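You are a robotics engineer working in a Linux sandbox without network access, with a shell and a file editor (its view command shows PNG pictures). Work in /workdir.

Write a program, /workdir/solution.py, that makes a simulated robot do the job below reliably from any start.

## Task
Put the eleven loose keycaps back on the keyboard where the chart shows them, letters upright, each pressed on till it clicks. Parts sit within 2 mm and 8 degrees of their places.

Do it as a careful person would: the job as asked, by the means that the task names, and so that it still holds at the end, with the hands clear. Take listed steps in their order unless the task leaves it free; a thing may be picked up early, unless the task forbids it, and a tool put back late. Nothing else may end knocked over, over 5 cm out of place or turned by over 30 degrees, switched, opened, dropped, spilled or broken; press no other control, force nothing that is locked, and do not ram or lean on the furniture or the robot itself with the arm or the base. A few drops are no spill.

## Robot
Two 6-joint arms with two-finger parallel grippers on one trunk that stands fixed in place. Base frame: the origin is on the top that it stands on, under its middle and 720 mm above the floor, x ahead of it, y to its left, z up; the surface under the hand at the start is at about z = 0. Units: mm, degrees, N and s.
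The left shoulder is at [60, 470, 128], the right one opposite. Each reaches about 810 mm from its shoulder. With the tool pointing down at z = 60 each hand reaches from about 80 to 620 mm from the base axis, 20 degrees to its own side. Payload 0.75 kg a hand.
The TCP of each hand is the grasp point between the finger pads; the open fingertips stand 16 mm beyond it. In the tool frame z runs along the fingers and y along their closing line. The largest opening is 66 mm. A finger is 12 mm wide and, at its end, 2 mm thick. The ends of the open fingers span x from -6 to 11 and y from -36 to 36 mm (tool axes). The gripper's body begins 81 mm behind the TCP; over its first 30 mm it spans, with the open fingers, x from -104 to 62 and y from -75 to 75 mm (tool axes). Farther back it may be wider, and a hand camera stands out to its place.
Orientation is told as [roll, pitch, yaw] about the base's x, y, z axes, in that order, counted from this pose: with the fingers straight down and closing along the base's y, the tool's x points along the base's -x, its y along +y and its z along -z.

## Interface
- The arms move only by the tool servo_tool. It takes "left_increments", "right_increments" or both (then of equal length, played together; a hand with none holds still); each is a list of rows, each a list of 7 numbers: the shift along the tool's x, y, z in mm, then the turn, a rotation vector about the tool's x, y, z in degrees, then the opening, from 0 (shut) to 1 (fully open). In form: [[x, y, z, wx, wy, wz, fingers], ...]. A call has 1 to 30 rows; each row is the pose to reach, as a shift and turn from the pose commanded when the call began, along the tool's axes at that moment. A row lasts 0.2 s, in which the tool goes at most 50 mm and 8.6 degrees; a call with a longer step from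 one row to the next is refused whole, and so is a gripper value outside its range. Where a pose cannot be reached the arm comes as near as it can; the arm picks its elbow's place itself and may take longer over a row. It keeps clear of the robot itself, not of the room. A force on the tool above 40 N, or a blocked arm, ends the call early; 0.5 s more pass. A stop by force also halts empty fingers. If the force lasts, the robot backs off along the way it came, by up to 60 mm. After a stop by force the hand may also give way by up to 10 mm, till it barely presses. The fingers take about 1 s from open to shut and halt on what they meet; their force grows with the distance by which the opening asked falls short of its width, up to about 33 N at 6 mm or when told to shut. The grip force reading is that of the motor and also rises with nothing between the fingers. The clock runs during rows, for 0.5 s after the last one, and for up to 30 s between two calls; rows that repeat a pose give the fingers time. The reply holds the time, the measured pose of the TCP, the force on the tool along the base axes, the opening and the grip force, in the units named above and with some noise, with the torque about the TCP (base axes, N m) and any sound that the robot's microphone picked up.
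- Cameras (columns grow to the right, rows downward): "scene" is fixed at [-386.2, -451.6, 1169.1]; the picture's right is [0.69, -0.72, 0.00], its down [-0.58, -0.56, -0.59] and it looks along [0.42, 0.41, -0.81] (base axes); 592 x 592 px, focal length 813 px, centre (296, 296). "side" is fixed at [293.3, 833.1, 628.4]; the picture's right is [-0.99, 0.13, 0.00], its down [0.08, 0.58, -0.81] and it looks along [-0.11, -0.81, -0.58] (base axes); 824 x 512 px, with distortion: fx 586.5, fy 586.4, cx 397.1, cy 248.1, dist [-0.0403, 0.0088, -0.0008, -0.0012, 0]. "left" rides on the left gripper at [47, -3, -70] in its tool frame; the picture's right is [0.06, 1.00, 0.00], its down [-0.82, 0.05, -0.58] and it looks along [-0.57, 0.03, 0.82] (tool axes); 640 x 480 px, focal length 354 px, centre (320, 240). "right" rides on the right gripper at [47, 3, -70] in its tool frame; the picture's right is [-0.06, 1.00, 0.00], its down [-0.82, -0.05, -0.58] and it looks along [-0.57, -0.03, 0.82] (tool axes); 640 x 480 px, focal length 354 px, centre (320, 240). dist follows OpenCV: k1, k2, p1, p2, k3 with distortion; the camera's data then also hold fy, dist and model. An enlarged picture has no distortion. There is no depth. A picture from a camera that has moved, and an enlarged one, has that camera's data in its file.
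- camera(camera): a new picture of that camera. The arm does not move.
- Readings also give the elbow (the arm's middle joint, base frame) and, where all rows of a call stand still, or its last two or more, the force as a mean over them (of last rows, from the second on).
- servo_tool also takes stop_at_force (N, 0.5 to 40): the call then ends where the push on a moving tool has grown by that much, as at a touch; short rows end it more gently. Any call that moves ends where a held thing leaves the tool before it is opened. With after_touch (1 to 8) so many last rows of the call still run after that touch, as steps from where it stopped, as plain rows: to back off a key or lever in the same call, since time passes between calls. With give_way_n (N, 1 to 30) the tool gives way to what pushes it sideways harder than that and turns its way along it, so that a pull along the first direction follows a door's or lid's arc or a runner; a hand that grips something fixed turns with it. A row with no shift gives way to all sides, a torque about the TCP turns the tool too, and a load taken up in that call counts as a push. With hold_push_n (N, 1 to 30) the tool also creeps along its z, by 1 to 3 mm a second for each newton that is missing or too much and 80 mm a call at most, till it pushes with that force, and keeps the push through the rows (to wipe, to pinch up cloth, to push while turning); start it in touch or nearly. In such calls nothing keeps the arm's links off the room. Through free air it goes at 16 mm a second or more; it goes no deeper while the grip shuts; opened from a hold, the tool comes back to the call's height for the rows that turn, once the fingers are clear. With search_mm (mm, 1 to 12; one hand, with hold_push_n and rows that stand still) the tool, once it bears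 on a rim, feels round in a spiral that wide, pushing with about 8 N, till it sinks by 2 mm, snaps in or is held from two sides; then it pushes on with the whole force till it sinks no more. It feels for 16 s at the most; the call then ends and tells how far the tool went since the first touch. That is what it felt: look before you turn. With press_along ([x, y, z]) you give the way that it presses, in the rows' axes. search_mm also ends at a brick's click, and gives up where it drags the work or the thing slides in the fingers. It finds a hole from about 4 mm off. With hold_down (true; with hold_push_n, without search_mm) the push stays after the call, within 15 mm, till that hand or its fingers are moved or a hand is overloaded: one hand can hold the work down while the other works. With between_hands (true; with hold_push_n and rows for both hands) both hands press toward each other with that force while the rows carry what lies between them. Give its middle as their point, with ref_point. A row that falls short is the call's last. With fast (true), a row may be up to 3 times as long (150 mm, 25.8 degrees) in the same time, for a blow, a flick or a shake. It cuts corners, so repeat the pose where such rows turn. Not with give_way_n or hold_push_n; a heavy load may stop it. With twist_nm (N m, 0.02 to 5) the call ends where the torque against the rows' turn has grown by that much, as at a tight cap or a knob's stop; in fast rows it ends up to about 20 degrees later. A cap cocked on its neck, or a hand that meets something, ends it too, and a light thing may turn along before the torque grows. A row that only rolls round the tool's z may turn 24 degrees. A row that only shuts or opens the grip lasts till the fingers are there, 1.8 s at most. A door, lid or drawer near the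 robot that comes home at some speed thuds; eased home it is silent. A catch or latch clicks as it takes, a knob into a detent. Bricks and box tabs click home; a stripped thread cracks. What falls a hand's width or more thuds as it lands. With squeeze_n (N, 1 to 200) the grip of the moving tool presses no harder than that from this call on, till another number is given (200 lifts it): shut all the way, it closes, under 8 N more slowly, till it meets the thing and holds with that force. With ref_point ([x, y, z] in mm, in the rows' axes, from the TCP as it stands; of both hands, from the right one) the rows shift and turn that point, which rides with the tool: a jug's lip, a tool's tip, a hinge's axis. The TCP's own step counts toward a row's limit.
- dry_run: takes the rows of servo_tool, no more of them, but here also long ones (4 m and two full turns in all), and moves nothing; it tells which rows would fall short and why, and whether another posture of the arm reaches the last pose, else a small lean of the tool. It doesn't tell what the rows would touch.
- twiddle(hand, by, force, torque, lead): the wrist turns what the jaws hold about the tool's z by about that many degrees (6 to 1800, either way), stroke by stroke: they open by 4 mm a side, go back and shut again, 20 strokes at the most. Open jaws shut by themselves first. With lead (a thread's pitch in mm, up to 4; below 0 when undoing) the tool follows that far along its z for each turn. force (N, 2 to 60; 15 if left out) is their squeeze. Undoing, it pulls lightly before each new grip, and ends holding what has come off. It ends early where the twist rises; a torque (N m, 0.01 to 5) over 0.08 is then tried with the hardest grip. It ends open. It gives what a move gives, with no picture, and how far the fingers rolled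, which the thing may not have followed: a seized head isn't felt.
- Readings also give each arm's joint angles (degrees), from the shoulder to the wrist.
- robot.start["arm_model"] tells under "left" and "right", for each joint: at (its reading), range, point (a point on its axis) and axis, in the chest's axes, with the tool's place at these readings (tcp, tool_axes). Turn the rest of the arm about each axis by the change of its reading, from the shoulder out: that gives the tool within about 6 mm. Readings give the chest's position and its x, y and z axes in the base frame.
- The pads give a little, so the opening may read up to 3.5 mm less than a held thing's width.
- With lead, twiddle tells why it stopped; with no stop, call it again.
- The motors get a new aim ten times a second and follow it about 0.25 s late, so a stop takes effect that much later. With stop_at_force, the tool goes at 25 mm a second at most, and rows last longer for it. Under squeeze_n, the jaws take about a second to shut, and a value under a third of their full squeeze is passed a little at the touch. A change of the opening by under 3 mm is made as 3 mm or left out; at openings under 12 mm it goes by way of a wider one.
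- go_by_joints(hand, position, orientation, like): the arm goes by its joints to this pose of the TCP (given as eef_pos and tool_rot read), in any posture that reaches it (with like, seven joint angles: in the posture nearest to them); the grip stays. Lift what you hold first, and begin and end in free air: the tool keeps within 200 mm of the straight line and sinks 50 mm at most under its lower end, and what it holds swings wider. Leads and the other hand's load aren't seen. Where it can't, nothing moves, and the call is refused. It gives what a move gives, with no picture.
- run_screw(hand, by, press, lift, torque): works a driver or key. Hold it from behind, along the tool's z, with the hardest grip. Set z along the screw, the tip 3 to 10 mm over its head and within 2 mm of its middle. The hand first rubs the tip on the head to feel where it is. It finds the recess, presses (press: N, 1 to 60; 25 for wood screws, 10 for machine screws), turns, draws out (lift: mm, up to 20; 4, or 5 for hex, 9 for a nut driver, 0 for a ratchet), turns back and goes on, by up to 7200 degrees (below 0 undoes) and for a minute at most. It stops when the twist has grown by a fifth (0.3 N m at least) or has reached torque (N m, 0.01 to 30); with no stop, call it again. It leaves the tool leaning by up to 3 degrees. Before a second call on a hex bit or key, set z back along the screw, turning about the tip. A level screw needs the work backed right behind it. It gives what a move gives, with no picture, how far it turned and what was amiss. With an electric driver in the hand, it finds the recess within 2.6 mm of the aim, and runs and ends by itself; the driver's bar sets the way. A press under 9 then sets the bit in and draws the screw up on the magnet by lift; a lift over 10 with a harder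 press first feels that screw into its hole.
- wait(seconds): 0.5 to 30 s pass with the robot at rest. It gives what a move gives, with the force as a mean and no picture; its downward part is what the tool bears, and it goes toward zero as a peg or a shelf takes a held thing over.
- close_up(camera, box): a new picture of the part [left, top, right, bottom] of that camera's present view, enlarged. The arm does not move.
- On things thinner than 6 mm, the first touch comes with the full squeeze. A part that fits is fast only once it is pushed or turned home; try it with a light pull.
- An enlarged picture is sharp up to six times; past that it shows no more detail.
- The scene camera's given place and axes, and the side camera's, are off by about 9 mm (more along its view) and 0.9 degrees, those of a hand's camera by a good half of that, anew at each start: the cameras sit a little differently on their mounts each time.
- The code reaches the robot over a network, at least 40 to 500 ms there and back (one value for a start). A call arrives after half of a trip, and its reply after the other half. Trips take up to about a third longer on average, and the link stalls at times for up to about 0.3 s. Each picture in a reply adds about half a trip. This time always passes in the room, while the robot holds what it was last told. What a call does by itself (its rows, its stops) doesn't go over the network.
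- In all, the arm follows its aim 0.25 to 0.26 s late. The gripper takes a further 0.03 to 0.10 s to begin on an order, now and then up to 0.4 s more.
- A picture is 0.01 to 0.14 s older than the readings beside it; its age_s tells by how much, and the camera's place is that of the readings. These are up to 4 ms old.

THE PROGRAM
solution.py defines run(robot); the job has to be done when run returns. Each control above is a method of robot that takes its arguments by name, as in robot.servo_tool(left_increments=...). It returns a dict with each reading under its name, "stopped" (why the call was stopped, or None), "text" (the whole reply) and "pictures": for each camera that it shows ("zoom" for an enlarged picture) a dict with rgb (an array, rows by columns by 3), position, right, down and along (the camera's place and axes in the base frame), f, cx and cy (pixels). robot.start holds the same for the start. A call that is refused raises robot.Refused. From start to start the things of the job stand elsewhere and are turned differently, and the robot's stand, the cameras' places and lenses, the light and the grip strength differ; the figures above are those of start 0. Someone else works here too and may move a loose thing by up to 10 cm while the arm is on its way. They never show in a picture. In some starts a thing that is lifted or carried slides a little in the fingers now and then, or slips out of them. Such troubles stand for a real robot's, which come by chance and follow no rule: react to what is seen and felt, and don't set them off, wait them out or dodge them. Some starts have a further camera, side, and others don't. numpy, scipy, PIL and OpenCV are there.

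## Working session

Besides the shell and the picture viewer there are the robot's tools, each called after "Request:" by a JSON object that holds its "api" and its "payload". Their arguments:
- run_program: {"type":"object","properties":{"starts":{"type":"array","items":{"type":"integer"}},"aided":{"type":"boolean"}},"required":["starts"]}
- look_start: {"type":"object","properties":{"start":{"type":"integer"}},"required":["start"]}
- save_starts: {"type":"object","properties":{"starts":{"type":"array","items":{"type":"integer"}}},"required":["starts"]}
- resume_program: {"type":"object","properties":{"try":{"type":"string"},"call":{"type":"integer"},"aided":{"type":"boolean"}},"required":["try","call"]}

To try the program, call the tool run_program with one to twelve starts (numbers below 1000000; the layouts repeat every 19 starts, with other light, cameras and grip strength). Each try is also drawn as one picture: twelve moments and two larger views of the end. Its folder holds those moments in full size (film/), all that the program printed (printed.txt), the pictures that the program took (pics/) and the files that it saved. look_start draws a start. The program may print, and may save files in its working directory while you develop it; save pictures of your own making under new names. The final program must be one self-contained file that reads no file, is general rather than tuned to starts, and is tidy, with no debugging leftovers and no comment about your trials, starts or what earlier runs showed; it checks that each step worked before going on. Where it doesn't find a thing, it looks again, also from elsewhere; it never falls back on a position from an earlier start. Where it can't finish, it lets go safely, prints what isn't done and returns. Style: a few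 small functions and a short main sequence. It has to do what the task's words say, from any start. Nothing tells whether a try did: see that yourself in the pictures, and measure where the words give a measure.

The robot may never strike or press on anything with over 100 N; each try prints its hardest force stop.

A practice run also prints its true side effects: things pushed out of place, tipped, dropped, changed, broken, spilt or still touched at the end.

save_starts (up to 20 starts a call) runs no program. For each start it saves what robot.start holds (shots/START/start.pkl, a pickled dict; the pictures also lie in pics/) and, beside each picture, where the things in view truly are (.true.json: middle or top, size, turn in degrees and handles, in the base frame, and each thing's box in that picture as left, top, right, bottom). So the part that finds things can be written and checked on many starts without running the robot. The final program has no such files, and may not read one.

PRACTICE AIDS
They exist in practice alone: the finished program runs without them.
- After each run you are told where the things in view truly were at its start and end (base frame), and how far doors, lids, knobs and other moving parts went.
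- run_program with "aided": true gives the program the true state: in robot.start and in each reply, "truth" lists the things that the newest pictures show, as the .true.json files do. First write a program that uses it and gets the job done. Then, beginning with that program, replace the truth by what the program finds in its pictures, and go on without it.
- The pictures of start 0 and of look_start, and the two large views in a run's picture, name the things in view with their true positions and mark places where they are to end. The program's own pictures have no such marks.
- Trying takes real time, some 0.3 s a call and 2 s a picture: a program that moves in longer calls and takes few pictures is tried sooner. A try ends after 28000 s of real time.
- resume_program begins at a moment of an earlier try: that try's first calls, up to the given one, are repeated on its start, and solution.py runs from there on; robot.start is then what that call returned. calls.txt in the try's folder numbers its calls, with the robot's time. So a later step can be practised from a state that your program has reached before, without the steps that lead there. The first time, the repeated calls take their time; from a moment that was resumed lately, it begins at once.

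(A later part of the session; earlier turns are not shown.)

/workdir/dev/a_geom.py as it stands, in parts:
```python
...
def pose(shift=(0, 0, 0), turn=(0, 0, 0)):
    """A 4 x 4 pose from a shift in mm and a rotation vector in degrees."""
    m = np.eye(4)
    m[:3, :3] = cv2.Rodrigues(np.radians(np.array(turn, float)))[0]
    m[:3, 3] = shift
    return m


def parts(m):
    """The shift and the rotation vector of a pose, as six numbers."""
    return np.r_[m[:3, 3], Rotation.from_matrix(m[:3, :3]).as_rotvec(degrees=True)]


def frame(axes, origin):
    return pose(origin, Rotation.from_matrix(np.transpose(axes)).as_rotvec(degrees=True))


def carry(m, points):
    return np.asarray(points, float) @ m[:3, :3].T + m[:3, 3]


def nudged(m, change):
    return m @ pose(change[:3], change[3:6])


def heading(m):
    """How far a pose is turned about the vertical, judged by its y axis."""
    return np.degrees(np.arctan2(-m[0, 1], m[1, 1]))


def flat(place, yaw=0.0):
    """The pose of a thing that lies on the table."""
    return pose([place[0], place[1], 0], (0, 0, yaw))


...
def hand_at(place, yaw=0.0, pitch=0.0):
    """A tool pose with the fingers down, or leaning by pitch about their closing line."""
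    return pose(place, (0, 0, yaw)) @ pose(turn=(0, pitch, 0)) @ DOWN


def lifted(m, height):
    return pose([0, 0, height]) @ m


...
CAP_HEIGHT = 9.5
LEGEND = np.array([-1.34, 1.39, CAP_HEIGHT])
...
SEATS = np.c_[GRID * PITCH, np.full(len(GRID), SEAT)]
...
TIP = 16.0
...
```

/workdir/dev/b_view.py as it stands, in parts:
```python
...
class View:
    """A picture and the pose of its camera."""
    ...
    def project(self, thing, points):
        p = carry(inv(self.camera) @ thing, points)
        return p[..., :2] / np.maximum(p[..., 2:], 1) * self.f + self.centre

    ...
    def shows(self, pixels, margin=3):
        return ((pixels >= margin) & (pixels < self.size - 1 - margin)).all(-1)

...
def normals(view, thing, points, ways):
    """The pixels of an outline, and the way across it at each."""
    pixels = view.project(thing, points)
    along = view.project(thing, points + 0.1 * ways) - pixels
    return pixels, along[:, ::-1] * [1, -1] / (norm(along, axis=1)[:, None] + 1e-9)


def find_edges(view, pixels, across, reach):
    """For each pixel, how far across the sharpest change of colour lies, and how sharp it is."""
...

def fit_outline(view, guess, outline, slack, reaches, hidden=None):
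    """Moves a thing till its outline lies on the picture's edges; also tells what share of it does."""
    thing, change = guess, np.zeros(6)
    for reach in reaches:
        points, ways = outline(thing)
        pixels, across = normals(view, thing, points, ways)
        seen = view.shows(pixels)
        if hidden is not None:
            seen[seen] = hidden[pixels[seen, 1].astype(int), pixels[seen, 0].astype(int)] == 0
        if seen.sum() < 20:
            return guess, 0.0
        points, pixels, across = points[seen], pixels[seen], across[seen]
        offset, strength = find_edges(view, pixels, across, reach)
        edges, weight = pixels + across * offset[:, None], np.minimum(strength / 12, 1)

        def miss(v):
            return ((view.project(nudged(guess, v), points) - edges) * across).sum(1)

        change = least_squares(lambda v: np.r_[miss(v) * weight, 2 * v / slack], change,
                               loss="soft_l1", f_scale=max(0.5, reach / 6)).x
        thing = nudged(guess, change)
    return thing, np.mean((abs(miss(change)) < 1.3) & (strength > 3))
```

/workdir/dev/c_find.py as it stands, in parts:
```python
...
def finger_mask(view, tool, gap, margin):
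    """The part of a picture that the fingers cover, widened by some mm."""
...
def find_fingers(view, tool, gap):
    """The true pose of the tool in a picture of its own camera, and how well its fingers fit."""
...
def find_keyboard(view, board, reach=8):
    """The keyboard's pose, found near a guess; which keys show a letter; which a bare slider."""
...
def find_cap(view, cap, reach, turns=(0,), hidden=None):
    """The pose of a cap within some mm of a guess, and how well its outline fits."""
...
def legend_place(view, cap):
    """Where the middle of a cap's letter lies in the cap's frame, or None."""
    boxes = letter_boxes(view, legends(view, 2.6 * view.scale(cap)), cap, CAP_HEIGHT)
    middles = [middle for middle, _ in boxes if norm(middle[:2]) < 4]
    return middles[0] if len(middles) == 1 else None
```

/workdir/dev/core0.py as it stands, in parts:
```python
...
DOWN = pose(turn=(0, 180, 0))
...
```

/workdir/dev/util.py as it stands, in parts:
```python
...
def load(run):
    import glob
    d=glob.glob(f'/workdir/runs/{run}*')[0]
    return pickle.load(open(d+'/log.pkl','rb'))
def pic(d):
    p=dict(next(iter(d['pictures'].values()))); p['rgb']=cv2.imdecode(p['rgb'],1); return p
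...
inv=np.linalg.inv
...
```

```bash
cd /workdir; cat dev/c_find.py; cat dev/core0.py dev/rec.py dev/util.py
```

```text
# ---------------------------------------------------------------- fingers

def fingers(gap):
    return [(FINGER + [0, gap / 2, 0]) * [1, side, 1] for side in (1, -1)]


def finger_mask(view, tool, gap, margin):
    """The part of a picture that the fingers cover, widened by some mm."""
    mask = np.zeros(view.grey.shape, np.uint8)
    for finger in fingers(gap):
        corners = view.project(tool, finger)
        corners[[0, -1]] += 3 * (corners[[0, -1]] - corners[[1, -2]])
        cv2.fillPoly(mask, [np.int32(corners)], 1)
    size = 2 * int(margin * view.scale(tool)) + 1
    return cv2.dilate(mask, np.ones((size, size)))


def find_fingers(view, tool, gap):
    """The true pose of the tool in a picture of its own camera, and how well its fingers fit."""
    one, other = fingers(gap)
    points, ways = map(np.concatenate, zip(strew(one, 0.7), strew(other[::-1], 0.7)))
    points, ways = points[points[:, 2] > -12], ways[points[:, 2] > -12]
    tries = [view.slide(tool, [0, 0, TIP], (0, 0), nearer) for nearer in range(-30, 31, 2)]
    shifts, scores = zip(*[best_shift(view, t, (points[::4], ways[::4]), 70, -1) for t in tries])
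    best = np.argmax(scores)
    guess = view.slide(tries[best], [0, 0, TIP], shifts[best])
    return fit_outline(view, guess, lambda _: (points, ways), [9, 9, 9, 0.4, 0.1, 0.4], [7, 4, 2, 2])


# ---------------------------------------------------------------- keyboard

def key_marks(view, board, hulls):
    """The letters and the bare red sliders near the keyboard: pixels, and offsets from their seats."""
    marks = [(view.project(board, middle), LEGEND)
             for middle, _ in letter_boxes(view, hulls, board, SEAT + CAP_HEIGHT)]
    rgb = view.smooth
    red = rgb[..., 0] - rgb[..., 1:].mean(2)
    count, labels, stats, _ = cv2.connectedComponentsWithStats(np.uint8((red > 25) & (red > 0.48 * rgb[..., 0])))
    for i in np.flatnonzero((stats[:, 4] > 10) & (stats[:, 4] < 5000)):
        x, y, w, h, _ = stats[i]
        hull = cv2.convexHull(cv2.findNonZero(np.uint8(labels[y:y + h, x:x + w] == i)))[:, 0] + (x, y)
        points = view.onto(board, hull, SLIDER)
        if (abs(np.ptp(points[:, :2], axis=0) - 7) < 2.2).all():
            marks.append((view.project(board, points.min(0) / 2 + points.max(0) / 2), [0, 0, SLIDER - SEAT]))
    pixels, offsets = (np.reshape([m[i] for m in marks], (-1, n)) for i, n in ((0, 2), (1, 3)))
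    return pixels, offsets


def mark_places(view, board, pixels, offsets):
    return (view.onto(board, pixels, SEAT + offsets[:, 2]) - offsets)[:, :2]


def nearest(places, model, within):
    """Pairs of a place and a point of the model that lie within some distance of each other."""
    if len(places) == 0:
        return np.zeros((2, 0), int)
    gaps = norm(places[:, None] - model, axis=2)
    best = gaps.argmin(0)
    paired = np.flatnonzero(gaps[best, range(len(model))] < within)
    return best[paired], paired


def grid_guesses(places, model, reach, turns, scales, keep):
    """The likeliest ways (matrix and shift) to lay places on a model of keys."""
    guesses, bins = [], np.arange(-reach - 1, reach + 2, 2)
    for turn in turns:
        for scale in scales:
            matrix = pose(turn=(0, 0, turn))[:2, :2] * scale
            shifts = (model[:, None] - places @ matrix.T).reshape(-1, 2)
            votes = gaussian_filter(np.histogram2d(*shifts.T, bins=(bins, bins))[0], 1.2, mode="constant")
            peaks = np.argwhere((votes == maximum_filter(votes, 5)) & (votes > 0.8 * votes.max()))
            guesses += [(votes[i, j], matrix, bins[[i, j]] + 1) for i, j in peaks]
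    return [g[1:] for g in sorted(guesses, key=lambda g: -g[0])[:keep]]


def fit_keyboard(view, board, hulls, pairs, marks):
    """Refines the keyboard's pose from marks paired with keys."""
    guess, change = board, np.zeros(6)
    for within in (4, 2.5, 1.2, 0.8):
        (pixels, offsets), (seen, keys) = marks, pairs
        if len(keys) < 6:
            return None
        weight = np.where(offsets[seen, 2:] > 0, 1, 0.4)

        def miss(v):
            return (view.project(nudged(guess, v), SEATS[keys] + offsets[seen]) - pixels[seen]) * weight

        change = least_squares(lambda v: np.r_[miss(v).ravel(), v / [200, 200, 30, 3, 3, 30]], change,
                               loss="soft_l1", f_scale=0.5).x
        board = nudged(guess, change)
        marks = key_marks(view, board, hulls) if within == 2.5 else marks
        pairs = nearest(mark_places(view, board, *marks), SEATS[:, :2], within)
    return board, marks, pairs


def find_keyboard(view, board, reach=8):
    """The keyboard's pose, found near a guess; which keys show a letter; which a bare slider."""
    hulls = legends(view, max(7, 2.6 * view.f / (view.camera[2, 3] - SEAT)))
    marks = key_marks(view, board, hulls)
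    places, model, wide = mark_places(view, board, *marks), SEATS[:, :2], reach > PITCH / 2
    turns, scales = (range(-30, 31, 3), (0.88, 0.94, 1, 1.06, 1.13)) if wide else ((-2, 0, 2), (0.97, 1, 1.03))
    fits = [fit_keyboard(view, board, hulls, nearest(places @ matrix.T + shift, model, 5), marks)
            for matrix, shift in grid_guesses(places, model, reach, turns, scales, 4 if wide else 1)]
    if not any(fits):
        return None
    board, marks, (seen, keys) = max(filter(None, fits), key=lambda fit: len(fit[2][1]))
    if wide:
        places = mark_places(view, board, *marks)
        steps = np.unique(np.round(model[:, None] - model, 3).reshape(-1, 2), axis=0)
        counts = np.array([len(nearest(places + step, model, 1.2)[1]) for step in steps])
        first, second = np.argsort(-counts)[:2]
        if counts[first] < max(counts[second] + 2, 18):
            return None
        board = board @ flat(-steps[first])
        board, marks, (seen, keys) = fit_keyboard(view, board, hulls, nearest(places + steps[first], model, 1.2), marks)
    lettered = marks[1][seen, 2] > 0
    return board, set(keys[lettered]), set(keys[~lettered])


# ---------------------------------------------------------------- caps

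def cap_outline(view, cap, step=0.5):
    hull = cv2.convexHull(np.float32(view.project(cap, CAP)), returnPoints=False)[:, 0]
    return strew(CAP[np.r_[hull, hull[0]]], step)


def find_cap(view, cap, reach, turns=(0,), hidden=None):
    """The pose of a cap within some mm of a guess, and how well its outline fits."""
    scale = view.scale(cap)
    if reach > 1:
        nearer = (0,) if reach < 4 else (-0.06, 0, 0.06)
        tries = [view.slide(cap @ flat((0, 0), t), [0, 0, 0], (0, 0), n * view.f / scale) for t in turns for n in nearer]
        shifts, scores = zip(*[best_shift(view, t, cap_outline(view, t, 2), reach * scale, -1) for t in tries])
        cap = view.slide(tries[np.argmax(scores)], [0, 0, 0], shifts[np.argmax(scores)])
    reaches = np.maximum(np.array([1.1, 0.7, 0.35, 0.25]) * scale, 2)
    return fit_outline(view, cap, lambda c: cap_outline(view, c), [9, 9, 9, 0.3, 0.3, 9], reaches, hidden)


def legend_place(view, cap):
    """Where the middle of a cap's letter lies in the cap's frame, or None."""
    boxes = letter_boxes(view, legends(view, 2.6 * view.scale(cap)), cap, CAP_HEIGHT)
    middles = [middle for middle, _ in boxes if norm(middle[:2]) < 4]
    return middles[0] if len(middles) == 1 else None
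import cv2
import numpy as np
from numpy.linalg import inv, norm
from scipy.ndimage import map_coordinates
from scipy.optimize import least_squares, linear_sum_assignment
from scipy.spatial.transform import Rotation

def pose(shift=(0, 0, 0), turn=(0, 0, 0)):
    m = np.eye(4)
    m[:3, :3] = cv2.Rodrigues(np.radians(np.array(turn, float)))[0]
    m[:3, 3] = shift
    return m

def frame(axes, origin):
    return pose(origin, Rotation.from_matrix(np.transpose(axes)).as_rotvec(degrees=True))

def parts(m):
    return np.r_[m[:3, 3], Rotation.from_matrix(m[:3, :3]).as_rotvec(degrees=True)]

def carry(m, points):
    return np.asarray(points, float) @ m[:3, :3].T + m[:3, 3]

DOWN = pose(turn=(0, 180, 0))
JOINTS = [0, 1, 3, 4, 5, 6]

def upright(place, yaw=0.0, pitch=0.0):
    return pose(place, (0, 0, yaw)) @ pose(turn=(0, pitch, 0)) @ DOWN

class Arm:
    def __init__(self, robot, side):
        self.robot, self.side = robot, side
        model = robot.start["arm_model"][side]
        self.at, self.points, self.axes, self.range = (np.array(model[k], float)[JOINTS] for k in ("at", "point", "axis", "range"))
        self.axes /= norm(self.axes, axis=1)[:, None]
        self.chest = frame(robot.start["chest axes"], robot.start["chest position"])
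        self.tool = frame(model["tool_axes"], model["tcp"])
        self.take(robot.start)
        self.aim = self.q.copy()
        self.opening = 1.0

    def forward(self, q, jacobian=False):
        m, axes, points = self.chest, [], []
        for axis, point, angle in zip(self.axes, self.points, q - self.at):
            axes.append(m[:3, :3] @ axis)
            points.append(carry(m, point))
            joint = pose(turn=axis * angle)
            joint[:3, 3] = point - joint[:3, :3] @ point
            m = m @ joint
        m = m @ self.tool
        if not jacobian:
            return m
        return m, np.vstack([np.radians(np.cross(axes, m[:3, 3] - np.array(points))).T, np.transpose(axes)])

    def inverse(self, goal, q):
        q = np.array(q, float)
        for _ in range(40):
            m, jac = self.forward(q, True)
            miss = np.r_[goal[:3, 3] - m[:3, 3], parts(goal @ inv(m))[3:]]
            if norm(miss) < 1e-3:
                return q
            step = np.linalg.solve(jac.T @ jac + 1e-5 * np.eye(6), jac.T @ miss)
            q += step * min(1, 25 / abs(step).max())
        return None

    def solve(self, goal):
        q = self.inverse(goal, np.r_[self.q[:5], 0] if False else self.q)
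        if q is None: return None
        q[5] = (q[5] + 180) % 360 - 180
        ok = (q > self.range[:, 0] + 3).all() and (q < self.range[:, 1] - 3).all()
        return q if ok else None

    def take(self, reply):
        self.reply = reply
        turn = Rotation.from_euler("xyz", reply[self.side + "_tool_rot"], degrees=True).as_rotvec(degrees=True)
        self.read = pose(reply[self.side + "_eef_pos"], turn) @ DOWN
        q = np.array(reply[self.side + "_joint angles"])[JOINTS]
        m, jac = self.forward(q, True)
        miss = np.r_[self.read[:3, 3] - m[:3, 3], parts(self.read @ inv(m))[3:]]
        self.q = q + np.linalg.solve(jac.T @ jac + np.eye(6), jac.T @ miss)
        self.gap = reply[self.side + "_finger_gap"]
        self.force = np.array(reply[self.side + "_ft_force"])

    def play(self, path, opening=None, **options):
        self.opening = self.opening if opening is None else opening
        for i in range(0, len(path), 30):
            chunk, back = path[i:i + 30], inv(self.forward(self.aim))
            rows = [parts(back @ self.forward(q)).tolist() + [self.opening] for q in chunk]
            self.take(self.robot.servo_tool(**{self.side + "_increments": rows}, **options))
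            self.aim = np.array(chunk[-1])
        return self.reply

    def glide(self, q, mm=35, hold=0, **options):
        d = parts(inv(self.forward(self.aim)) @ self.forward(q))
        n = int(max(norm(d[:3]) / mm, norm(d[3:]) / 7, abs(q - self.aim).max() / 6)) + 1
        path = [self.aim + (q - self.aim) * (i + 1) / n for i in range(n)] + [q] * hold
        return self.play(path, **options)
import pickle
class Rec:
    def __init__(s,robot):
        s._r=robot; s.start=robot.start; s.Refused=robot.Refused; s.log=[('start',{},s._strip(robot.start))]; s.tag=''; s.notes=[]
    def _strip(s,r):
        d={k:v for k,v in r.items() if k!='pictures'}
        d['pictures']={c:{k:(cv2.imencode('.png',v)[1] if k=='rgb' else v) for k,v in p.items()} for c,p in r.get('pictures',{}).items()}
        return d
    def __getattr__(s,name):
        f=getattr(s._r,name)
        def g(**kw):
            r=f(**kw); d=s._strip(r); d['tag']=s.tag; s.log.append((name,kw,d)); return r
        return g
    def note(s,**kw): s.log[-1][2].update(kw)
    def save(s): pickle.dump(s.log,open('log.pkl','wb'))
def run(robot):
    np.set_printoptions(precision=2,suppress=True,linewidth=200)
    robot=Rec(robot)
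    try: body(robot)
    finally: robot.save()
import pickle,numpy as np,cv2,sys
from scipy.spatial.transform import Rotation as Rot
from scipy.optimize import least_squares
np.set_printoptions(precision=2,suppress=True,linewidth=180)
R0=np.diag([-1.,1,-1])
def rpy(r): return Rot.from_euler('xyz',r,degrees=True).as_matrix()@R0
def load(run):
    import glob
    d=glob.glob(f'/workdir/runs/{run}*')[0]
    return pickle.load(open(d+'/log.pkl','rb'))
def pic(d):
    p=dict(next(iter(d['pictures'].values()))); p['rgb']=cv2.imdecode(p['rgb'],1); return p
def T(R,p):
    M=np.eye(4); M[:3,:3]=R; M[:3,3]=p; return M
def campose(p): 
    R=np.array([p['right'],p['down'],p['along']]).T
    return T(Rot.from_matrix(R).as_matrix(),p['position'])
def Kof(p): return np.array([[p['f'],0,p['cx']],[0,p['f'],p['cy']],[0,0,1]])
def app(M,X): return np.asarray(X)@M[:3,:3].T+M[:3,3]
def proj(p,M,X):
    Y=app(M,X); return Y[...,:2]/Y[...,2:]*p['f']+[p['cx'],p['cy']]
def back(p,Mwc,uv,z):
    uv=np.atleast_2d(uv); d=np.c_[(uv-[p['cx'],p['cy']])/p['f'],np.ones(len(uv))]@Mwc[:3,:3].T
    return Mwc[:3,3]+d*((z-Mwc[2,3])/d[:,2])[:,None]
def ex(v): return T(Rot.from_rotvec(v[3:6]).as_matrix(),v[:3])
inv=np.linalg.inv
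J6=[0,1,3,4,5,6]
class Kin:
    def __init__(s,start,side):
        m=start['arm_model'][side]; s.at=np.array(m['at'])[J6]; s.pt=np.array(m['point'])[J6]; a=np.array(m['axis'])[J6]; s.ax=a/np.linalg.norm(a,axis=1)[:,None]
        s.M0=T(Rot.from_matrix(np.array(m['tool_axes']).T).as_matrix(),m['tcp']); s.C=T(np.array(start['chest axes']).T,start['chest position'])
    def fk(s,q,jac=False):
        M=s.C.copy(); A=[];P=[]
        for a,p,d in zip(s.ax,s.pt,np.radians(q-s.at)):
            A.append(M[:3,:3]@a);P.append(app(M,p))
            R=cv2.Rodrigues(a*d)[0]; M=M@T(R,p-R@p)
        M=M@s.M0
        if jac:
            A=np.array(A);P=np.array(P); return M,np.r_[np.cross(A,M[:3,3]-P).T*np.pi/180,A.T]
        return M
    def ik(s,M,q):
        q=np.array(q,float)
        for i in range(20):
            N,J=s.fk(q,True); e=np.r_[M[:3,3]-N[:3,3],Rot.from_matrix(M[:3,:3]@N[:3,:3].T).as_rotvec(degrees=True)]
            q+=np.clip(np.linalg.solve(J,e),-20,20)
            if np.abs(e).max()<1e-4: break
        return q
def read(d,side): return T(rpy(d[side+'_tool_rot']),d[side+'_eef_pos'])
def step(M,row): return M@T(Rot.from_rotvec(row[3:6],degrees=True).as_matrix(),row[:3])
```

View /workdir/start0/pics/000_scene.png

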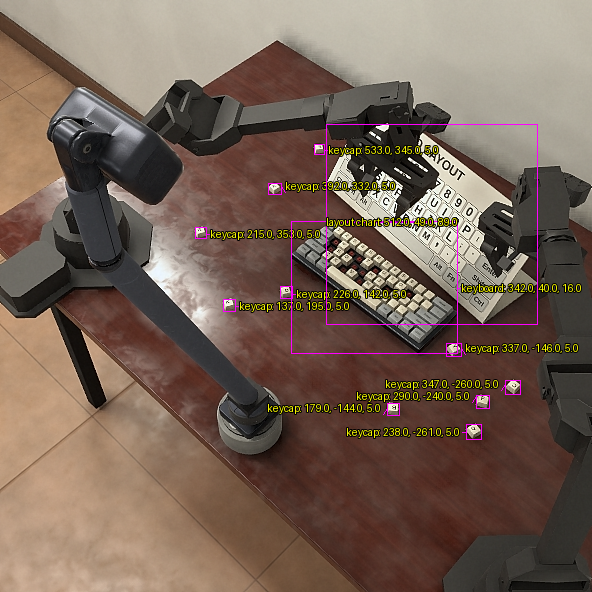

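View /workdir/start0/pics/000_left.png

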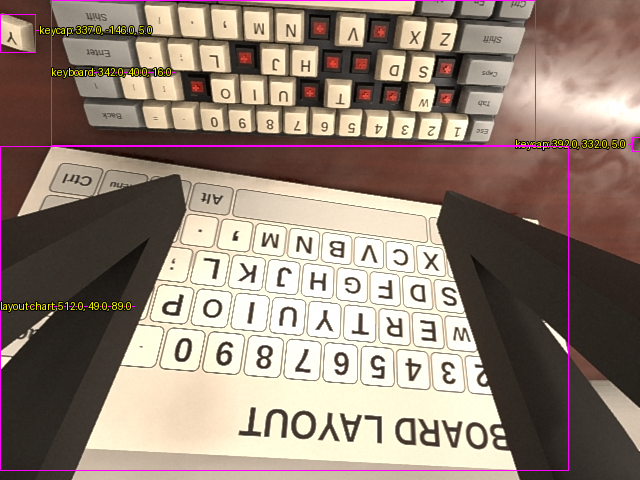

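```bash
cd /workdir; cat dev/c2.py; cat dev/x1.py; cat dev/t4.py; ls runs runs/*| head -60; ls shots/0 shots/0/pics; cat shots/0/pics/000_scene.true.json | head -c 2500
```

```text
from c1 import *
for run in ('004_start5','004_start6','004_start17'):
    st,kb,data=pickle.load(open(f'/tmp/cal_{run}.pkl','rb')); r=FR(); r.start=st
    for side in data:
        arm=Arm(r,side); D=data[side]; m0=inv(arm.forward(D[0]['q']))@D[0]['cam']
        def res(v,mode):
            out=[]
            for d in D:
                q=d['q']+np.r_[v[:5],0]
                if mode>=2:
                    M,J=arm.forward(d['q'],True); q=q+np.r_[0,v[11]*(J[2,1]+7)/8,v[12]*(J[2,2]+5)/5,0,0,0]
                if mode>=3: q=q+v[13:19]*np.tanh((d['aim']-d['q']+[0,.8,.6,0,0,0])/[.1,.4,.4,.1,.2,.2])
                B=pose(v[19:22],np.r_[v[22:24],0]) if mode>=1 else np.eye(4)
                out.append(parts(inv(d['true'])@B@arm.forward(q)@m0@pose(v[5:8],v[8:11]))*[1,1,1,4,4,4])
            return np.r_[np.concatenate(out),v*0.01]
        for mode in range(4):
            s=least_squares(res,np.zeros(24),args=(mode,),loss='soft_l1'); e=s.fun[:-24].reshape(-1,6)/[1,1,1,4,4,4]; v=s.x
            print(run[4:],side,mode,'rms',e.std(0),'dq',v[:5],'cam',v[5:11],*((v[19:],) if mode==1 else (v[11:13],) if mode==2 else (v[13:19],) if mode==3 else ()))
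def body(robot):
    kb=np.array([t for t in robot.start['truth'] if t['name']=='keyboard'][0]['centre'])
    arms=[Arm(robot,s) for s in ('left','right')]
    rng=np.random.default_rng(1)
    park=lambda a:a.glide(a.solve(upright([250,400*(1 if a.side=='left' else -1),260])))
    for a in arms: park(a)
    for a in arms:
        sg=1 if a.side=='left' else -1
        robot.tag=a.side+'_gbj'
        M=upright([240,380*sg,250]); r=robot.go_by_joints(hand=a.side,position=[240,380*sg,250],orientation=[0,0,0]); a.take(r); a.aim=a.solve(M); print(r['text'] if sg>0 else '', a.q-a.aim)
        robot.tag=a.side
        n=0
        while n<22:
            far=n%2
            p=np.r_[kb[:2]+[rng.uniform(-60,30),rng.uniform(-80,100)],rng.uniform(190,240)] if not far else np.r_[rng.uniform(130,400),sg*rng.uniform(100,330),rng.uniform(200,260)]
            d=kb[:2]+[0,25]-p[:2]
            yaw=rng.uniform(-180,180) if not far else np.degrees(np.arctan2(d[1],d[0]))+rng.uniform(-15,15)
            if norm(p[:2])<190 or (far and norm(d)>330): continue
            q=a.solve(upright(p,yaw))
            if q is None or q[2]<15: continue
            n+=1
            a.glide(q,hold=2); robot.note(aim=a.aim); print(a.side,p,round(yaw),a.q-a.aim,a.reply['stopped'],'reach' in a.reply['text'])
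            robot.camera(camera=a.side)
        park(a)
import util,pickle,sys,time
for f in ('a_geom','b_view','c_find'): exec(open(f+'.py').read())
for run in ('004_start5','004_start17'):
    L=util.load(run); c=[t for t in L[0][2]['truth'] if t['name']=='keyboard'][0]['centre']; kb=flat(c,-90); t=time.time(); o=[]
    for n,k,d in L:
        if n=='camera':
            v=View(util.pic(d)); r=find_keyboard(v,flat([c[0]-70,c[1]-50],-90),150)
            o.append('-' if r is None else f"{len(r[1])}/{len(r[2])}:{norm(parts(inv(kb)@r[0])[:2]):.0f}"+('' if r[2]<={10,12,13,15,19,20,23,24,27,31,33} else '!!'))
    print(run,' '.join(o),(time.time()-t)/len(o))
out,off,zt=pickle.load(open('/tmp/ba.pkl','rb'))
for p,M in out[::2]:
    v=View(p,pose([2,-3,2],[.3,.3,.5])@inv(M)); r=find_keyboard(v,WORLD); e=inv(v.camera)@r[0]; print(len(r[1]),len(r[2]),parts(inv(M)@e),end='; ')
L=util.load('003')
for n,k,d in L:
    if n=='close_up' and d['tag']=='cap':
        v=View(util.pic(d)); t=time.time(); c,q=find_cap(v,flat([215,353]),14,range(0,90,8)); print('\n',parts(c),q,legend_place(v,c),time.time()-t,end='')
runs:
002_start0
003_start0
004_start17
004_start5
004_start6
005_start1

runs/002_start0:
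calls.txt
film
film.png
pics
printed.txt
solution.py

runs/003_start0:
calls.txt
film
film.png
log.pkl
pics
printed.txt
solution.py

runs/004_start17:
calls.txt
film
film.png
log.pkl
pics
printed.txt
solution.py

runs/004_start5:
calls.txt
film
film.png
log.pkl
pics
printed.txt
solution.py

runs/004_start6:
calls.txt
film
film.png
log.pkl
pics
printed.txt
solution.py

runs/005_start1:
calls.txt
film
film.png
log.pkl
pics
printed.txt
solution.py
shots/0:
pics
start.pkl

shots/0/pics:
000_left.json
000_left.png
000_left.true.json
000_right.json
000_right.png
000_right.true.json
000_scene.json
000_scene.png
000_scene.true.json
000_side.json
000_side.png
000_side.true.json
{"time_s": 0.0, "things": [{"name": "keycap", "centre": [238.0, -261.0, 5.0], "size": [18.0, 18.0, 10.0], "yaw": -15.0, "tilt": 0, "foot_top_z": [0.0, 10.0], "box": [466, 424, 481, 439]}, {"name": "keycap", "centre": [533.0, 345.0, 5.0], "size": [18.0, 18.0, 10.0], "yaw": 143.0, "tilt": 0, "foot_top_z": [0.0, 10.0], "box": [314, 144, 324, 154]}, {"name": "keycap", "centre": [215.0, 353.0, 5.0], "size": [18.0, 18.0, 10.0], "yaw": -26.0, "tilt": 0, "foot_top_z": [0.0, 10.0], "box": [195, 227, 206, 238]}, {"name": "keycap", "centre": [337.0, -146.0, 5.0], "size": [18.0, 18.0, 10.0], "yaw": -107.0, "tilt": 0, "foot_top_z": [0.0, 10.0], "box": [446, 343, 461, 356]}, {"name": "keycap", "centre": [432.0, -283.0, 5.0], "size": [18.0, 18.0, 10.0], "yaw": -132.0, "tilt": 0, "foot_top_z": [0.0, 10.0]}, {"name": "keycap", "centre": [392.0, 332.0, 5.0], "size": [18.0, 18.0, 10.0], "yaw": -7.0, "tilt": 0, "foot_top_z": [0.0, 10.0], "box": [268, 183, 281, 194]}, {"name": "keycap", "centre": [290.0, -240.0, 5.0], "size": [18.0, 18.0, 10.0], "yaw": -65.0, "tilt": 0, "foot_top_z": [0.0, 10.0], "box": [476, 395, 489, 408]},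 {"name": "keycap", "centre": [226.0, 142.0, 5.0], "size": [18.0, 18.0, 10.0], "yaw": 149.0, "tilt": 0, "foot_top_z": [0.0, 10.0], "box": [280, 286, 292, 298]}, {"name": "keycap", "centre": [137.0, 195.0, 5.0], "size": [18.0, 18.0, 10.0], "yaw": -28.0, "tilt": 0, "foot_top_z": [0.0, 10.0], "box": [223, 299, 235, 311]}, {"name": "keycap", "centre": [347.0, -260.0, 5.0], "size": [18.0, 18.0, 10.0], "yaw": 89.0, "tilt": 0, "foot_top_z": [0.0, 10.0], "box": [505, 380, 520, 394]}, {"name": "keycap", "centre": [179.0, -144.0, 5.0], "size": [18.0, 18.0, 10.0], "yaw": 128.0, "tilt": 0, "foot_top_z": [0.0, 10.0], "box": [387, 403, 399, 415]}, {"name": "keyboard", "centre": [342.0, 40.0, 16.0], "size": [298.0, 108.0, 32.0], "yaw": -90.0, "tilt": 0, "foot_top_z": [0.0, 32.0], "box": [291, 221, 457, 353]}, {"name": "layout chart", "centre": [512.0, 49.0, 89.0], "size": [420.0, 143.0, 179.0], "yaw": -98.0, "tilt": 0, "foot_top_z": [0.0, 179.0], "box": [326, 124, 537, 324]}]}
```

```bash
cd /workdir/dev; cat x2.py; cat j3.py; python3 - <<'E'
import util
L=util.load('005'); print(len(L)); print(L[5][2]['text']); print(L[5][2].keys())
import pprint; m=L[0][2]['arm_model']['left']; pprint.pprint(m,width=200,compact=True)
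E
```

```text
def body(robot):
    a=Arm(robot,'left'); b=Arm(robot,'right'); b.glide(b.solve(upright([250,-400,260])))
    q0=a.solve(upright([330,60,90])); a.glide(q0,hold=2)
    def go(path,tag):
        robot.tag=tag; a.play(path); robot.note(aim=a.aim.copy(),q=a.q.copy(),path=np.array(path),F=a.force)
    def shake():
        go([q0+np.array([.6,1.6,1.6,.4,1,1])*s*(-1)**i for i,s in enumerate(np.repeat(np.linspace(1,0.1,10),1))]+[q0],'shake')
    for j,(st,n) in enumerate([(.05,12),(.1,18),(.1,16),(.05,8),(.1,10),(.1,10)]):
        shake()
        for s in [1]*n+[-1]*(2*n)+[1]*n:
            q=a.aim.copy(); q[j]+=s*st; go([q],f'ramp{j}')
    for j,amps in enumerate([(.2,.3,.4,.5),(.6,.8,1.0,1.2,1.5),(.6,.8,1,1.3),(.1,.2,.3),(.3,.45,.6)]):
        shake(); off=a.aim-a.q
        for amp in amps:
            for s in (1,1,1,-1,-1,-1):
                c=a.aim.copy(); c[j]=a.q[j]+off[j]; p=c.copy(); p[j]+=s*amp; go([p,c],f'pulse{j}')
from util import *; from plot import *
L=[d for n,k,d in load('005') if 'aim' in d]; ps=[]
for j in range(6):
    D=[d for d in L if d['tag']==f'ramp{j}']; a=np.array([d['aim'] for d in D]); q=np.array([d['q'] for d in D])
    ps.append(panel([(q-a)[:,i] for i in range(6)],f'ramp {j} q-aim'))
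for j in (1,4,5):
    D=[d for d in L if d['tag']==f'ramp{j}']
    ps.append(panel(list(np.array([d['F'] for d in D]).T),f'ramp {j} F'))
save(ps)
424
clock: 9.5
left_eef_pos: [329.3, 60.0, 85.6]
left_tool_rot: [0.5, 0.3, -0.1]
left_ft_force: [-0.6, 1.3, -1.9]
left_wrist_torque: [-0.14, -0.08, -0.02]
left_finger_gap: 66.0
left_grip_force: 0.1
left_joint angles: [56.7, 30.0, 0.0, 74.0, 0.0, 76.6, 56.5]
left_elbow: [171.1, 301.0, 358.0]
right_eef_pos: [252.3, -398.3, 259.9]
right_tool_rot: [0.5, 0.1, 0.1]
right_ft_force: [3.2, 1.2, 1.4]
right_wrist_torque: [-0.03, -0.09, -0.01]
right_finger_gap: 66.0
right_grip_force: 0.0
right_joint angles: [20.0, -28.8, 0.0, 111.2, 0.5, 97.7, 19.9]
right_elbow: [-27.2, -502.2, 419.8]
left joints allow a turn about the tool's z of: [230.0, -110.0]
chest position: [0.1, 0.1, 128.1]
chest axes: [[1.0, 0.0, 0.0], [0.0, 1.0, 0.0], [0.0, 0.0, 1.0]]
dict_keys(['stopped', 'text', 'clock', 'left_eef_pos', 'left_tool_rot', 'left_ft_force', 'left_wrist_torque', 'left_finger_gap', 'left_grip_force', 'left_joint angles', 'left_elbow', 'right_eef_pos', 'right_tool_rot', 'right_ft_force', 'right_wrist_torque', 'right_finger_gap', 'right_grip_force', 'right_joint angles', 'right_elbow', "left joints allow a turn about the tool's z of", 'chest position', 'chest axes', 'pictures', 'tag', 'aim', 'q', 'path', 'F'])
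{'at': [53.33, 23.15, 0.0, 59.67, 0.06, 98.07, 52.99],
 'axis': [[0.0, 0.0, -1.0], [0.8021, 0.5972, 0.0], [0.0, 0.0, 0.0], [0.8021, 0.5972, 0.0], [-0.5925, 0.7958, -0.1251], [0.8022, 0.5971, -0.001], [0.0101, -0.0119, 0.9999]],
 'point': [[60.0, 470.0, -48.0], [60.0, 470.0, 0.0], [60.0, 470.0, 0.0], [163.1, 331.5, 252.5], [281.6, 172.3, 277.5], [340.9, 92.8, 290.0], [339.8, 94.0, 185.3]],
 'range': [[-175.0, 175.0], [-104.0, 70.0], [0.0, 0.0], [2.0, 178.0], [-175.0, 175.0], [-105.0, 126.0], [-175.0, 175.0]],
 'slides': [False, False, False, False, False, False, False],
 'tcp': [338.9, 95.1, 90.3],
 'tool_axes': [[-0.9999, 0.0052, 0.0093], [0.0054, 0.9999, 0.0118], [-0.0093, 0.0119, -0.9999]]}
```

```bash
cd /workdir/dev; python3 j3.py
```

```text
(no output)
```

View /tmp/a.png

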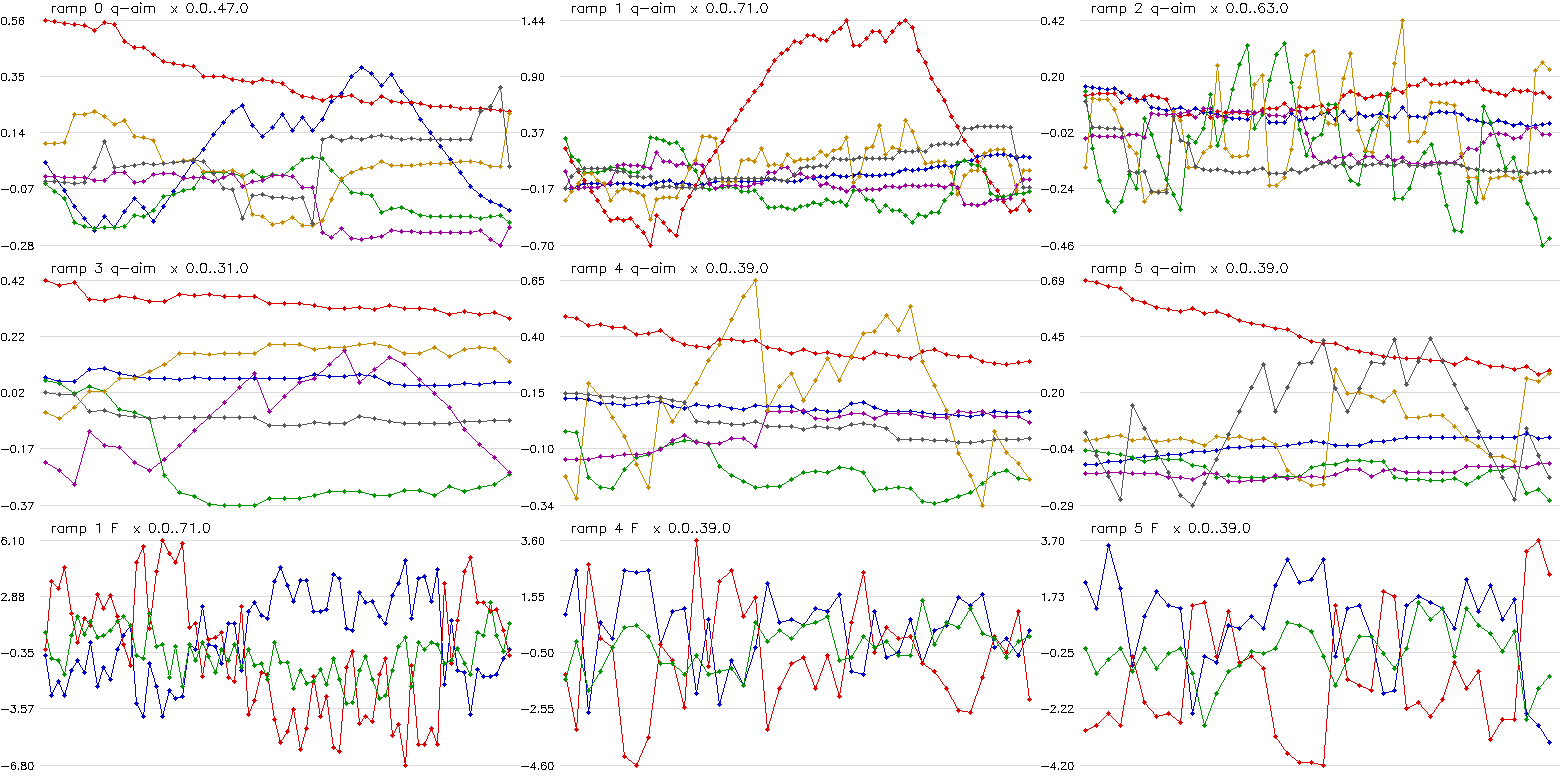

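```bash
cd /workdir/dev; cat > d_arm.py <<'E'


# ---------------------------------------------------------------- arms

JOINTS = [0, 1, 3, 4, 5, 6]
PLAY = np.array([0.3, 1.0, 0.35, 0.25, 0.3, 0.35])
OPEN = 66.0
# How far off may be: each joint's zero, the arm's foot, and the tool on the wrist.
DOUBT = np.r_[2, 1, 1, 4, 3, 2, 12, 12, 8, 0.6, 0.6, 0.1, 1.5, 1.5, 1.5, 0.6, 0.6, 0.1]


class Arm:
    """An arm with its hand and camera; it learns how far its readings are off."""

    def __init__(self, robot, side):
        self.robot, self.side = robot, side
        start, model = robot.start, robot.start["arm_model"][side]
        self.zero, self.points, self.axes, self.range = (
            np.array(model[k], float)[JOINTS] for k in ("at", "point", "axis", "range"))
        self.axes /= norm(self.axes, axis=1)[:, None]
        self.chest = frame(start["chest axes"], start["chest position"])
        self.end = frame(model["tool_axes"], model["tcp"])
        self.errors, self.sightings = np.zeros(len(DOUBT)), []
        self.take(start)
        self.aim, self.way, self.opening = self.q.copy(), np.zeros(6), OPEN
        self.lens = View(start["pictures"][side])
        self.mount = self.told_mount = inv(self.chain(self.q)[0]) @ self.lens.camera

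    def chain(self, q):
        """The tool's pose as it is read at these joint angles, and its Jacobian."""
        m, axes, points = self.chest, [], []
        for axis, point, angle in zip(self.axes, self.points, q - self.zero):
            axes.append(m[:3, :3] @ axis)
            points.append(carry(m, point))
            joint = pose(turn=axis * angle)
            joint[:3, 3] = point - joint[:3, :3] @ point
            m = m @ joint
        m = m @ self.end
        return m, np.vstack([np.radians(np.cross(axes, m[:3, 3] - np.array(points))).T, np.transpose(axes)])

    def unchain(self, read, q):
        for _ in range(30):
            m, jacobian = self.chain(q)
            miss = np.r_[read[:3, 3] - m[:3, 3], parts(read @ inv(m))[3:]]
            if norm(miss) < 1e-2:
                return q
            step = np.linalg.solve(jacobian.T @ jacobian + 1e-5 * np.eye(6), jacobian.T @ miss)
            q = q + step * min(1, 25 / abs(step).max())
        return None

    def true(self, q, errors=None):
        e = self.errors if errors is None else errors
        return nudged(nudged(WORLD, e[6:12]) @ self.chain(q + e[:6])[0], e[12:])

    @property
    def tool(self):
        return self.true(self.q)

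    def solve(self, goal, near=None):
        """The joint angles for a true pose of the tool, or None if it is out of reach."""
        e = self.errors
        read = inv(nudged(WORLD, e[6:12])) @ goal @ inv(nudged(WORLD, e[12:]))
        q = self.unchain(read, self.q if near is None else near)
        if q is None:
            return None
        q = (q - e[:6] + 180) % 360 - 180
        return q if (q > self.range[:, 0] + 4).all() and (q < self.range[:, 1] - 4).all() else None

    def take(self, reply):
        self.reply, side = reply, self.side
        turn = Rotation.from_euler("xyz", reply[side + "_tool_rot"], degrees=True).as_rotvec(degrees=True)
        q = np.array(reply[side + "_joint angles"])[JOINTS]
        self.q = self.unchain(pose(reply[side + "_eef_pos"], turn) @ DOWN, q)
        self.gap, self.force = reply[side + "_finger_gap"], np.array(reply[side + "_ft_force"])

    def play(self, path, **options):
        """Leads the motors' aim through a list of joint angles."""
        for first in range(0, len(path), 30):
            piece, back = path[first:first + 30], inv(self.chain(self.aim)[0])
            rows = [parts(back @ self.chain(q)[0]).tolist() + [self.opening / OPEN] for q in piece]
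            self.take(self.robot.servo_tool(**{self.side + "_increments": rows}, **options))
            moved = piece[-1] - (piece[-2] if len(piece) > 1 and (piece[-2] != piece[-1]).any() else self.aim)
            self.way = np.where(abs(moved) > 1e-6, np.sign(moved), self.way)
            self.aim = piece[-1]
            if self.reply["stopped"]:
                self.aim, self.way = self.q.copy(), np.zeros(6)
                break

    def glide(self, *stops, mm=35):
        path = [self.aim]
        for q in stops:
            step = parts(inv(self.chain(path[-1])[0]) @ self.chain(q)[0])
            count = int(max(norm(step[:3]) / mm, norm(step[3:]) / 7, abs(q - path[-1]).max() / 6)) + 1
            path += list(np.linspace(path[-1], q, count + 1)[1:])
        self.play(path[1:])

    def step(self, goal, **options):
        """One short move toward a pose, which makes up for the joints' friction."""
        change = self.solve(goal) - self.q
        way = np.where(abs(change) > 0.15 * PLAY, np.sign(change), self.way)
        aim = self.aim + change + (way - self.way) * PLAY / 2
        count = int(abs(aim - self.aim).max() / 1.5) + 1
        self.play(list(np.linspace(self.aim, aim, count + 1)[1:]), **options)
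        self.way = way

    def settle(self, goal, within=0.5, tries=10):
        for _ in range(tries):
            if (abs(parts(inv(goal) @ self.tool)) < np.r_[within * np.array([1, 1, 1.5]), 1, 1, 1.5]).all():
                return True
            self.step(goal)
        return False

    def grip(self, opening, **options):
        self.opening = opening
        self.play([self.aim], **options)

    def look(self, thing=None, span=40):
        """A picture of the hand's camera, enlarged to some mm round a thing if one is given."""
        if thing is None:
            picture = self.robot.camera(camera=self.side)["pictures"][self.side]
        else:
            self.lens.camera = self.tool @ self.mount
            half = np.clip(span / 2 * self.lens.scale(thing), 40, 238) * np.array([4 / 3, 1])
            middle = np.clip(self.lens.project(thing, [0, 0, 5]), half, self.lens.size - half)
            box = np.round(np.r_[middle - half, middle + half]).astype(int).tolist()
            picture = self.robot.close_up(camera=self.side, box=box)["pictures"]["zoom"]
        view = View(picture)
        self.q = self.unchain(view.camera @ inv(self.told_mount), self.q)
        view.camera = self.tool @ self.mount
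        return view

    def find_mount(self):
        view = self.look()
        tool, quality = find_fingers(view, self.tool, self.gap)
        if quality > 0.8:
            self.mount = inv(tool) @ view.camera
        return quality > 0.8


def calibrate(arms, board):
    """Fits the arms' errors and the keyboard's pose to all the sightings of the keyboard."""
    def miss(v):
        keyboard, terms = board @ flat(v[:2], v[2]), []
        for arm, errors in zip(arms, v[3:].reshape(len(arms), -1)):
            terms += [parts(inv(arm.true(q, errors) @ arm.mount @ seen) @ keyboard) / [0.7, 0.7, 0.7, 0.3, 0.3, 0.3]
                      for q, seen in arm.sightings] + [errors / DOUBT]
        return np.concatenate(terms)

    v = least_squares(miss, np.concatenate([np.zeros(3)] + [arm.errors for arm in arms])).x
    for arm, errors in zip(arms, v[3:].reshape(len(arms), -1)):
        arm.errors = errors
    return board @ flat(v[:2], v[2])
E
python3 - <<'E'
import re
s=open('/workdir/dev/b_view.py').read()
i=s.index('def fit_outline')
s=s[:i]+'''def fit_outline(view, guess, outline, slack, reaches, hidden=None):
    """Moves a thing till its outline lies on the picture's edges; also tells what share of it does."""
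    change, scale = np.zeros(6), view.scale(guess)
    for reach in reaches:
        thing = nudged(guess, change)
        points, ways = outline(thing)
        pixels, across = normals(view, thing, points, ways)
        seen = view.shows(pixels)
        if hidden is not None:
            seen[seen] = hidden[pixels[seen, 1].astype(int), pixels[seen, 0].astype(int)] == 0
        if seen.sum() < 20:
            return guess, 0.0
        points, pixels, across = points[seen], pixels[seen], across[seen]
        offset, strength = find_edges(view, pixels, across, reach)
        moved = [view.project(nudged(guess, change + d), points) - pixels for d in 0.01 * np.eye(6)]
        slopes, step = (100 * np.array(moved) * across).sum(2).T, np.zeros(6)
        for _ in range(5):
            weight = np.minimum(strength / 12, 1) ** 2 / (1 + ((slopes @ step - offset) / max(0.6, reach / 4)) ** 2)
            weighted, prior = slopes.T * weight * 8 / len(points) / (0.04 * scale) ** 2, np.array(slack) ** -2.0
            step = np.linalg.solve(weighted @ slopes + np.diag(prior), weighted @ offset - prior * change)
        change = change + step
    return nudged(guess, change), np.mean((abs(slopes @ step - offset) < max(1.3, 0.15 * scale)) & (strength > 3))
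'''
open('/workdir/dev/b_view.py','w').write(s)
E
cat > t5.py <<'E'
import util,pickle,sys,time
for f in ('a_geom','b_view','c_find','d_arm'): exec(open(f+'.py').read())
class R: pass
for n in range(0,19,2):
    r=R(); r.start=pickle.load(open(f'../shots/{n}/start.pkl','rb'))
    for s in ('left','right'):
        a=Arm(r,s); t=time.time(); tool,q=find_fingers(a.lens,a.tool,a.gap); print(n,s,parts(inv(a.tool)@tool),round(q,2),round(time.time()-t,2))
L=util.load('003')
for n,k,d in L:
    if n=='close_up' and d['tag']=='cap':
        v=View(util.pic(d)); t=time.time(); c,q=find_cap(v,flat([215,353]),14,range(0,90,8)); print('\n',parts(c),q,legend_place(v,c),time.time()-t,end='')
E
python3 t5.py
```

```text
0 left [ 3.32 -1.71 -6.55  0.18 -0.03  0.38] 1.0 0.69
0 right [-2.2   0.45  4.16  0.06 -0.13 -0.5 ] 0.98 0.41
2 left [-1.57  4.28  6.98  0.12 -0.   -0.2 ] 0.99 0.5
2 right [ 2.68  0.1   0.28 -0.73 -0.04 -0.  ] 0.99 0.56
4 left [ 1.47 -5.38  9.13  0.34 -0.13 -0.45] 0.93 0.38
4 right [ 5.62  2.09 -5.92 -0.15 -0.11 -0.15] 0.97 0.39
6 left [-6.31  2.45  3.09 -0.27 -0.07  0.2 ] 0.97 0.37
6 right [ 2.38  1.93 -3.4   0.54 -0.03 -0.34] 0.7 0.38
8 left [  9.53   0.59 -12.29   0.22  -0.04   0.11] 0.97 0.38
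8 right [ 9.67 -0.19  8.57 -0.21  0.08 -0.55] 1.0 0.44
10 left [-8.63  7.87  9.17 -0.17 -0.03 -0.44] 0.97 0.4
10 right [ 9.64  0.54 -1.66  0.08 -0.12  0.11] 0.95 0.47
12 left [ 4.08  0.72  0.7   0.04 -0.14  0.24] 0.92 0.39
12 right [ 5.4  -1.03  0.65 -0.08 -0.   -0.05] 0.95 0.39
14 left [ 0.75 -2.62  5.46  0.24 -0.05  0.09] 1.0 0.42
14 right [ 7.55  2.67 -9.59 -0.09 -0.07 -0.72] 1.0 0.45
16 left [ 3.61  0.06 -1.16  0.12 -0.11  0.42] 0.97 0.48
16 right [ 1.37 -1.15  8.61 -0.49 -0.07  0.13] 0.99 0.51
18 left [14.8   5.01 -2.1   0.12 -0.1   0.8 ] 0.73 0.48
18 right [ 2.18 -1.   -0.99 -0.01 -0.06 -0.58] 0.98 0.38

 [214.05 348.01   6.95  -0.13   0.05  64.75] 0.8959537572254336 [1.36 1.   9.5 ] 2.724283218383789
 [215.21 348.1    7.18  -0.15   0.02  64.77] 0.9024390243902439 [1.38 1.04 9.5 ] 2.4665281772613525
 [216.43 348.78   7.17  -0.04  -0.15  64.75] 0.905511811023622 [1.42 1.17 9.5 ] 2.526960611343384
 [216.22 350.92   7.39   0.09   0.1   64.54] 0.9540229885057471 [1.28 1.23 9.5 ] 2.7306175231933594
 [215.95 351.13   7.22   0.08   0.1   64.53] 0.9597701149425287 [1.28 1.23 9.5 ] 3.219900131225586
 [216.21 351.12   7.04   0.04   0.08  64.57] 0.9190751445086706 [1.31 1.25 9.5 ] 3.1663036346435547
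 [217.91 349.92   5.96  -0.02  -0.06  64.54] 0.9583333333333334 [1.29 1.28 9.5 ] 2.9814841747283936
```

```bash
cd /workdir/dev; cat > x3.py <<'E'
import sys
LOG=open('out.txt','w')
def say(*a): print(*a,file=LOG,flush=True)
def go(a,M): a.glide(a.solve(M)); a.way[:]=np.where(a.way==0,0,a.way)
def body(robot):
    kb=[t for t in robot.start['truth'] if t['name']=='keyboard'][0]['centre']
    a,b=arms=[Arm(robot,s) for s in ('left','right')]
    go(b,hand_at([250,-400,260])); go(a,hand_at([200,150,200],20))
    say('mount',a.find_mount(),parts(inv(a.told_mount)@a.mount))
    board=flat(kb,-90); reach=60
    for p,yaw in (((0,0,200),0),((-40,0,160),0),((0,0,150),-90),((-60,-10,150),90),((50,0,150),60),((-20,0,150),-170)):
        go(a,hand_at(carry(board,p),yaw)); v=a.look(); r=find_keyboard(v,board,reach)
        if r is None: say('no kb',p); continue
        say(p,len(r[1]),len(r[2]),parts(inv(board)@r[0])); reach=8
        a.sightings.append((a.q,inv(v.camera)@r[0])); board=calibrate(arms,board)
    say('board',parts(board),a.errors)
    cap=flat([215,353]); go(a,hand_at([215,353,150])); go(a,hand_at([215,353,70]))
    v=a.look(cap,60); cap,q=find_cap(v,cap,20,range(0,90,8)); l=legend_place(v,cap); say(parts(cap),q,l)
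    turn=max((0,90,180,270),key=lambda t:carry(flat((0,0),t),LEGEND)[:2]@l[:2]); cap=cap@flat((0,0),turn)
    rel=min((0,90,180,270),key=lambda t:abs((heading(cap)+t+180)%360-180)+abs((heading(board)+t+180)%360-180))
    grasp=hand_at([0,0,CAP_HEIGHT-4+TIP],rel); say('rel',rel)
    a.opening=30
    for h in (20,8,0):
        goal=lifted(cap@grasp,h); n=len(robot.log)
        if h==20: go(a,goal)
        ok=a.settle(goal); say(h,ok,len(robot.log)-n,parts(inv(goal)@a.tool))
        v=a.look(cap,34); c,q=find_cap(v,cap,3,hidden=finger_mask(v,a.tool,a.gap,1)); say('  cap',parts(c),q); cap=c
    a.grip(0,squeeze_n=15); say('grip',a.gap,a.reply['left_grip_force'],a.reply['stopped'])
    def held(guess):
        c=a.tool@guess; v=a.look(c,34); c,q=find_cap(v,c,3,hidden=finger_mask(v,a.tool,a.gap,1)); h=inv(a.tool)@c
        say('  held',parts(grasp@h),q,legend_place(v,c),a.gap); return h
    h=held(inv(grasp))
    go(a,lifted(a.tool,30)); h=held(h)
    go(a,lifted(a.tool,60)); seat=pose(SEATS[13])
    goal=lambda up:lifted(board@seat,up)@inv(h)
    go(a,goal(80)); go(a,goal(30))
    for up in (30,14,9,6):
        n=len(robot.log); ok=a.settle(goal(up)); say(up,ok,len(robot.log)-n,parts(inv(goal(up))@a.tool))
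        v=a.look(); r=find_keyboard(v,board); say('  kb',len(r[1]),len(r[2]),parts(inv(board)@r[0])); board=r[0]
        h=held(h); say('  off',parts(inv(board@seat)@a.tool@h))
    for i in range(9):
        off=parts(inv(board@seat)@a.tool@h)
        if i<3: a.step(goal(off[2]-1.5))
        else: a.glide(a.aim+a.solve(lifted(a.tool,-2))-a.q)
        say(i,parts(inv(board@seat)@a.tool@h),a.force,a.reply['stopped'],[l for l in a.reply['text'].split('\n') if 'sound' in l or 'click' in l])
        v=a.look(); r=find_keyboard(v,board); board=r[0]; h=held(h); say('  off',parts(inv(board@seat)@a.tool@h))
    a.grip(a.gap+4); say(a.gap); go(a,lifted(a.tool,50)); a.look(board@seat,60); go(a,lifted(a.tool,50)); a.look()
E
cat a_geom.py b_view.py c_find.py d_arm.py rec.py x3.py > ../solution.py
```

```text
(no output)
```

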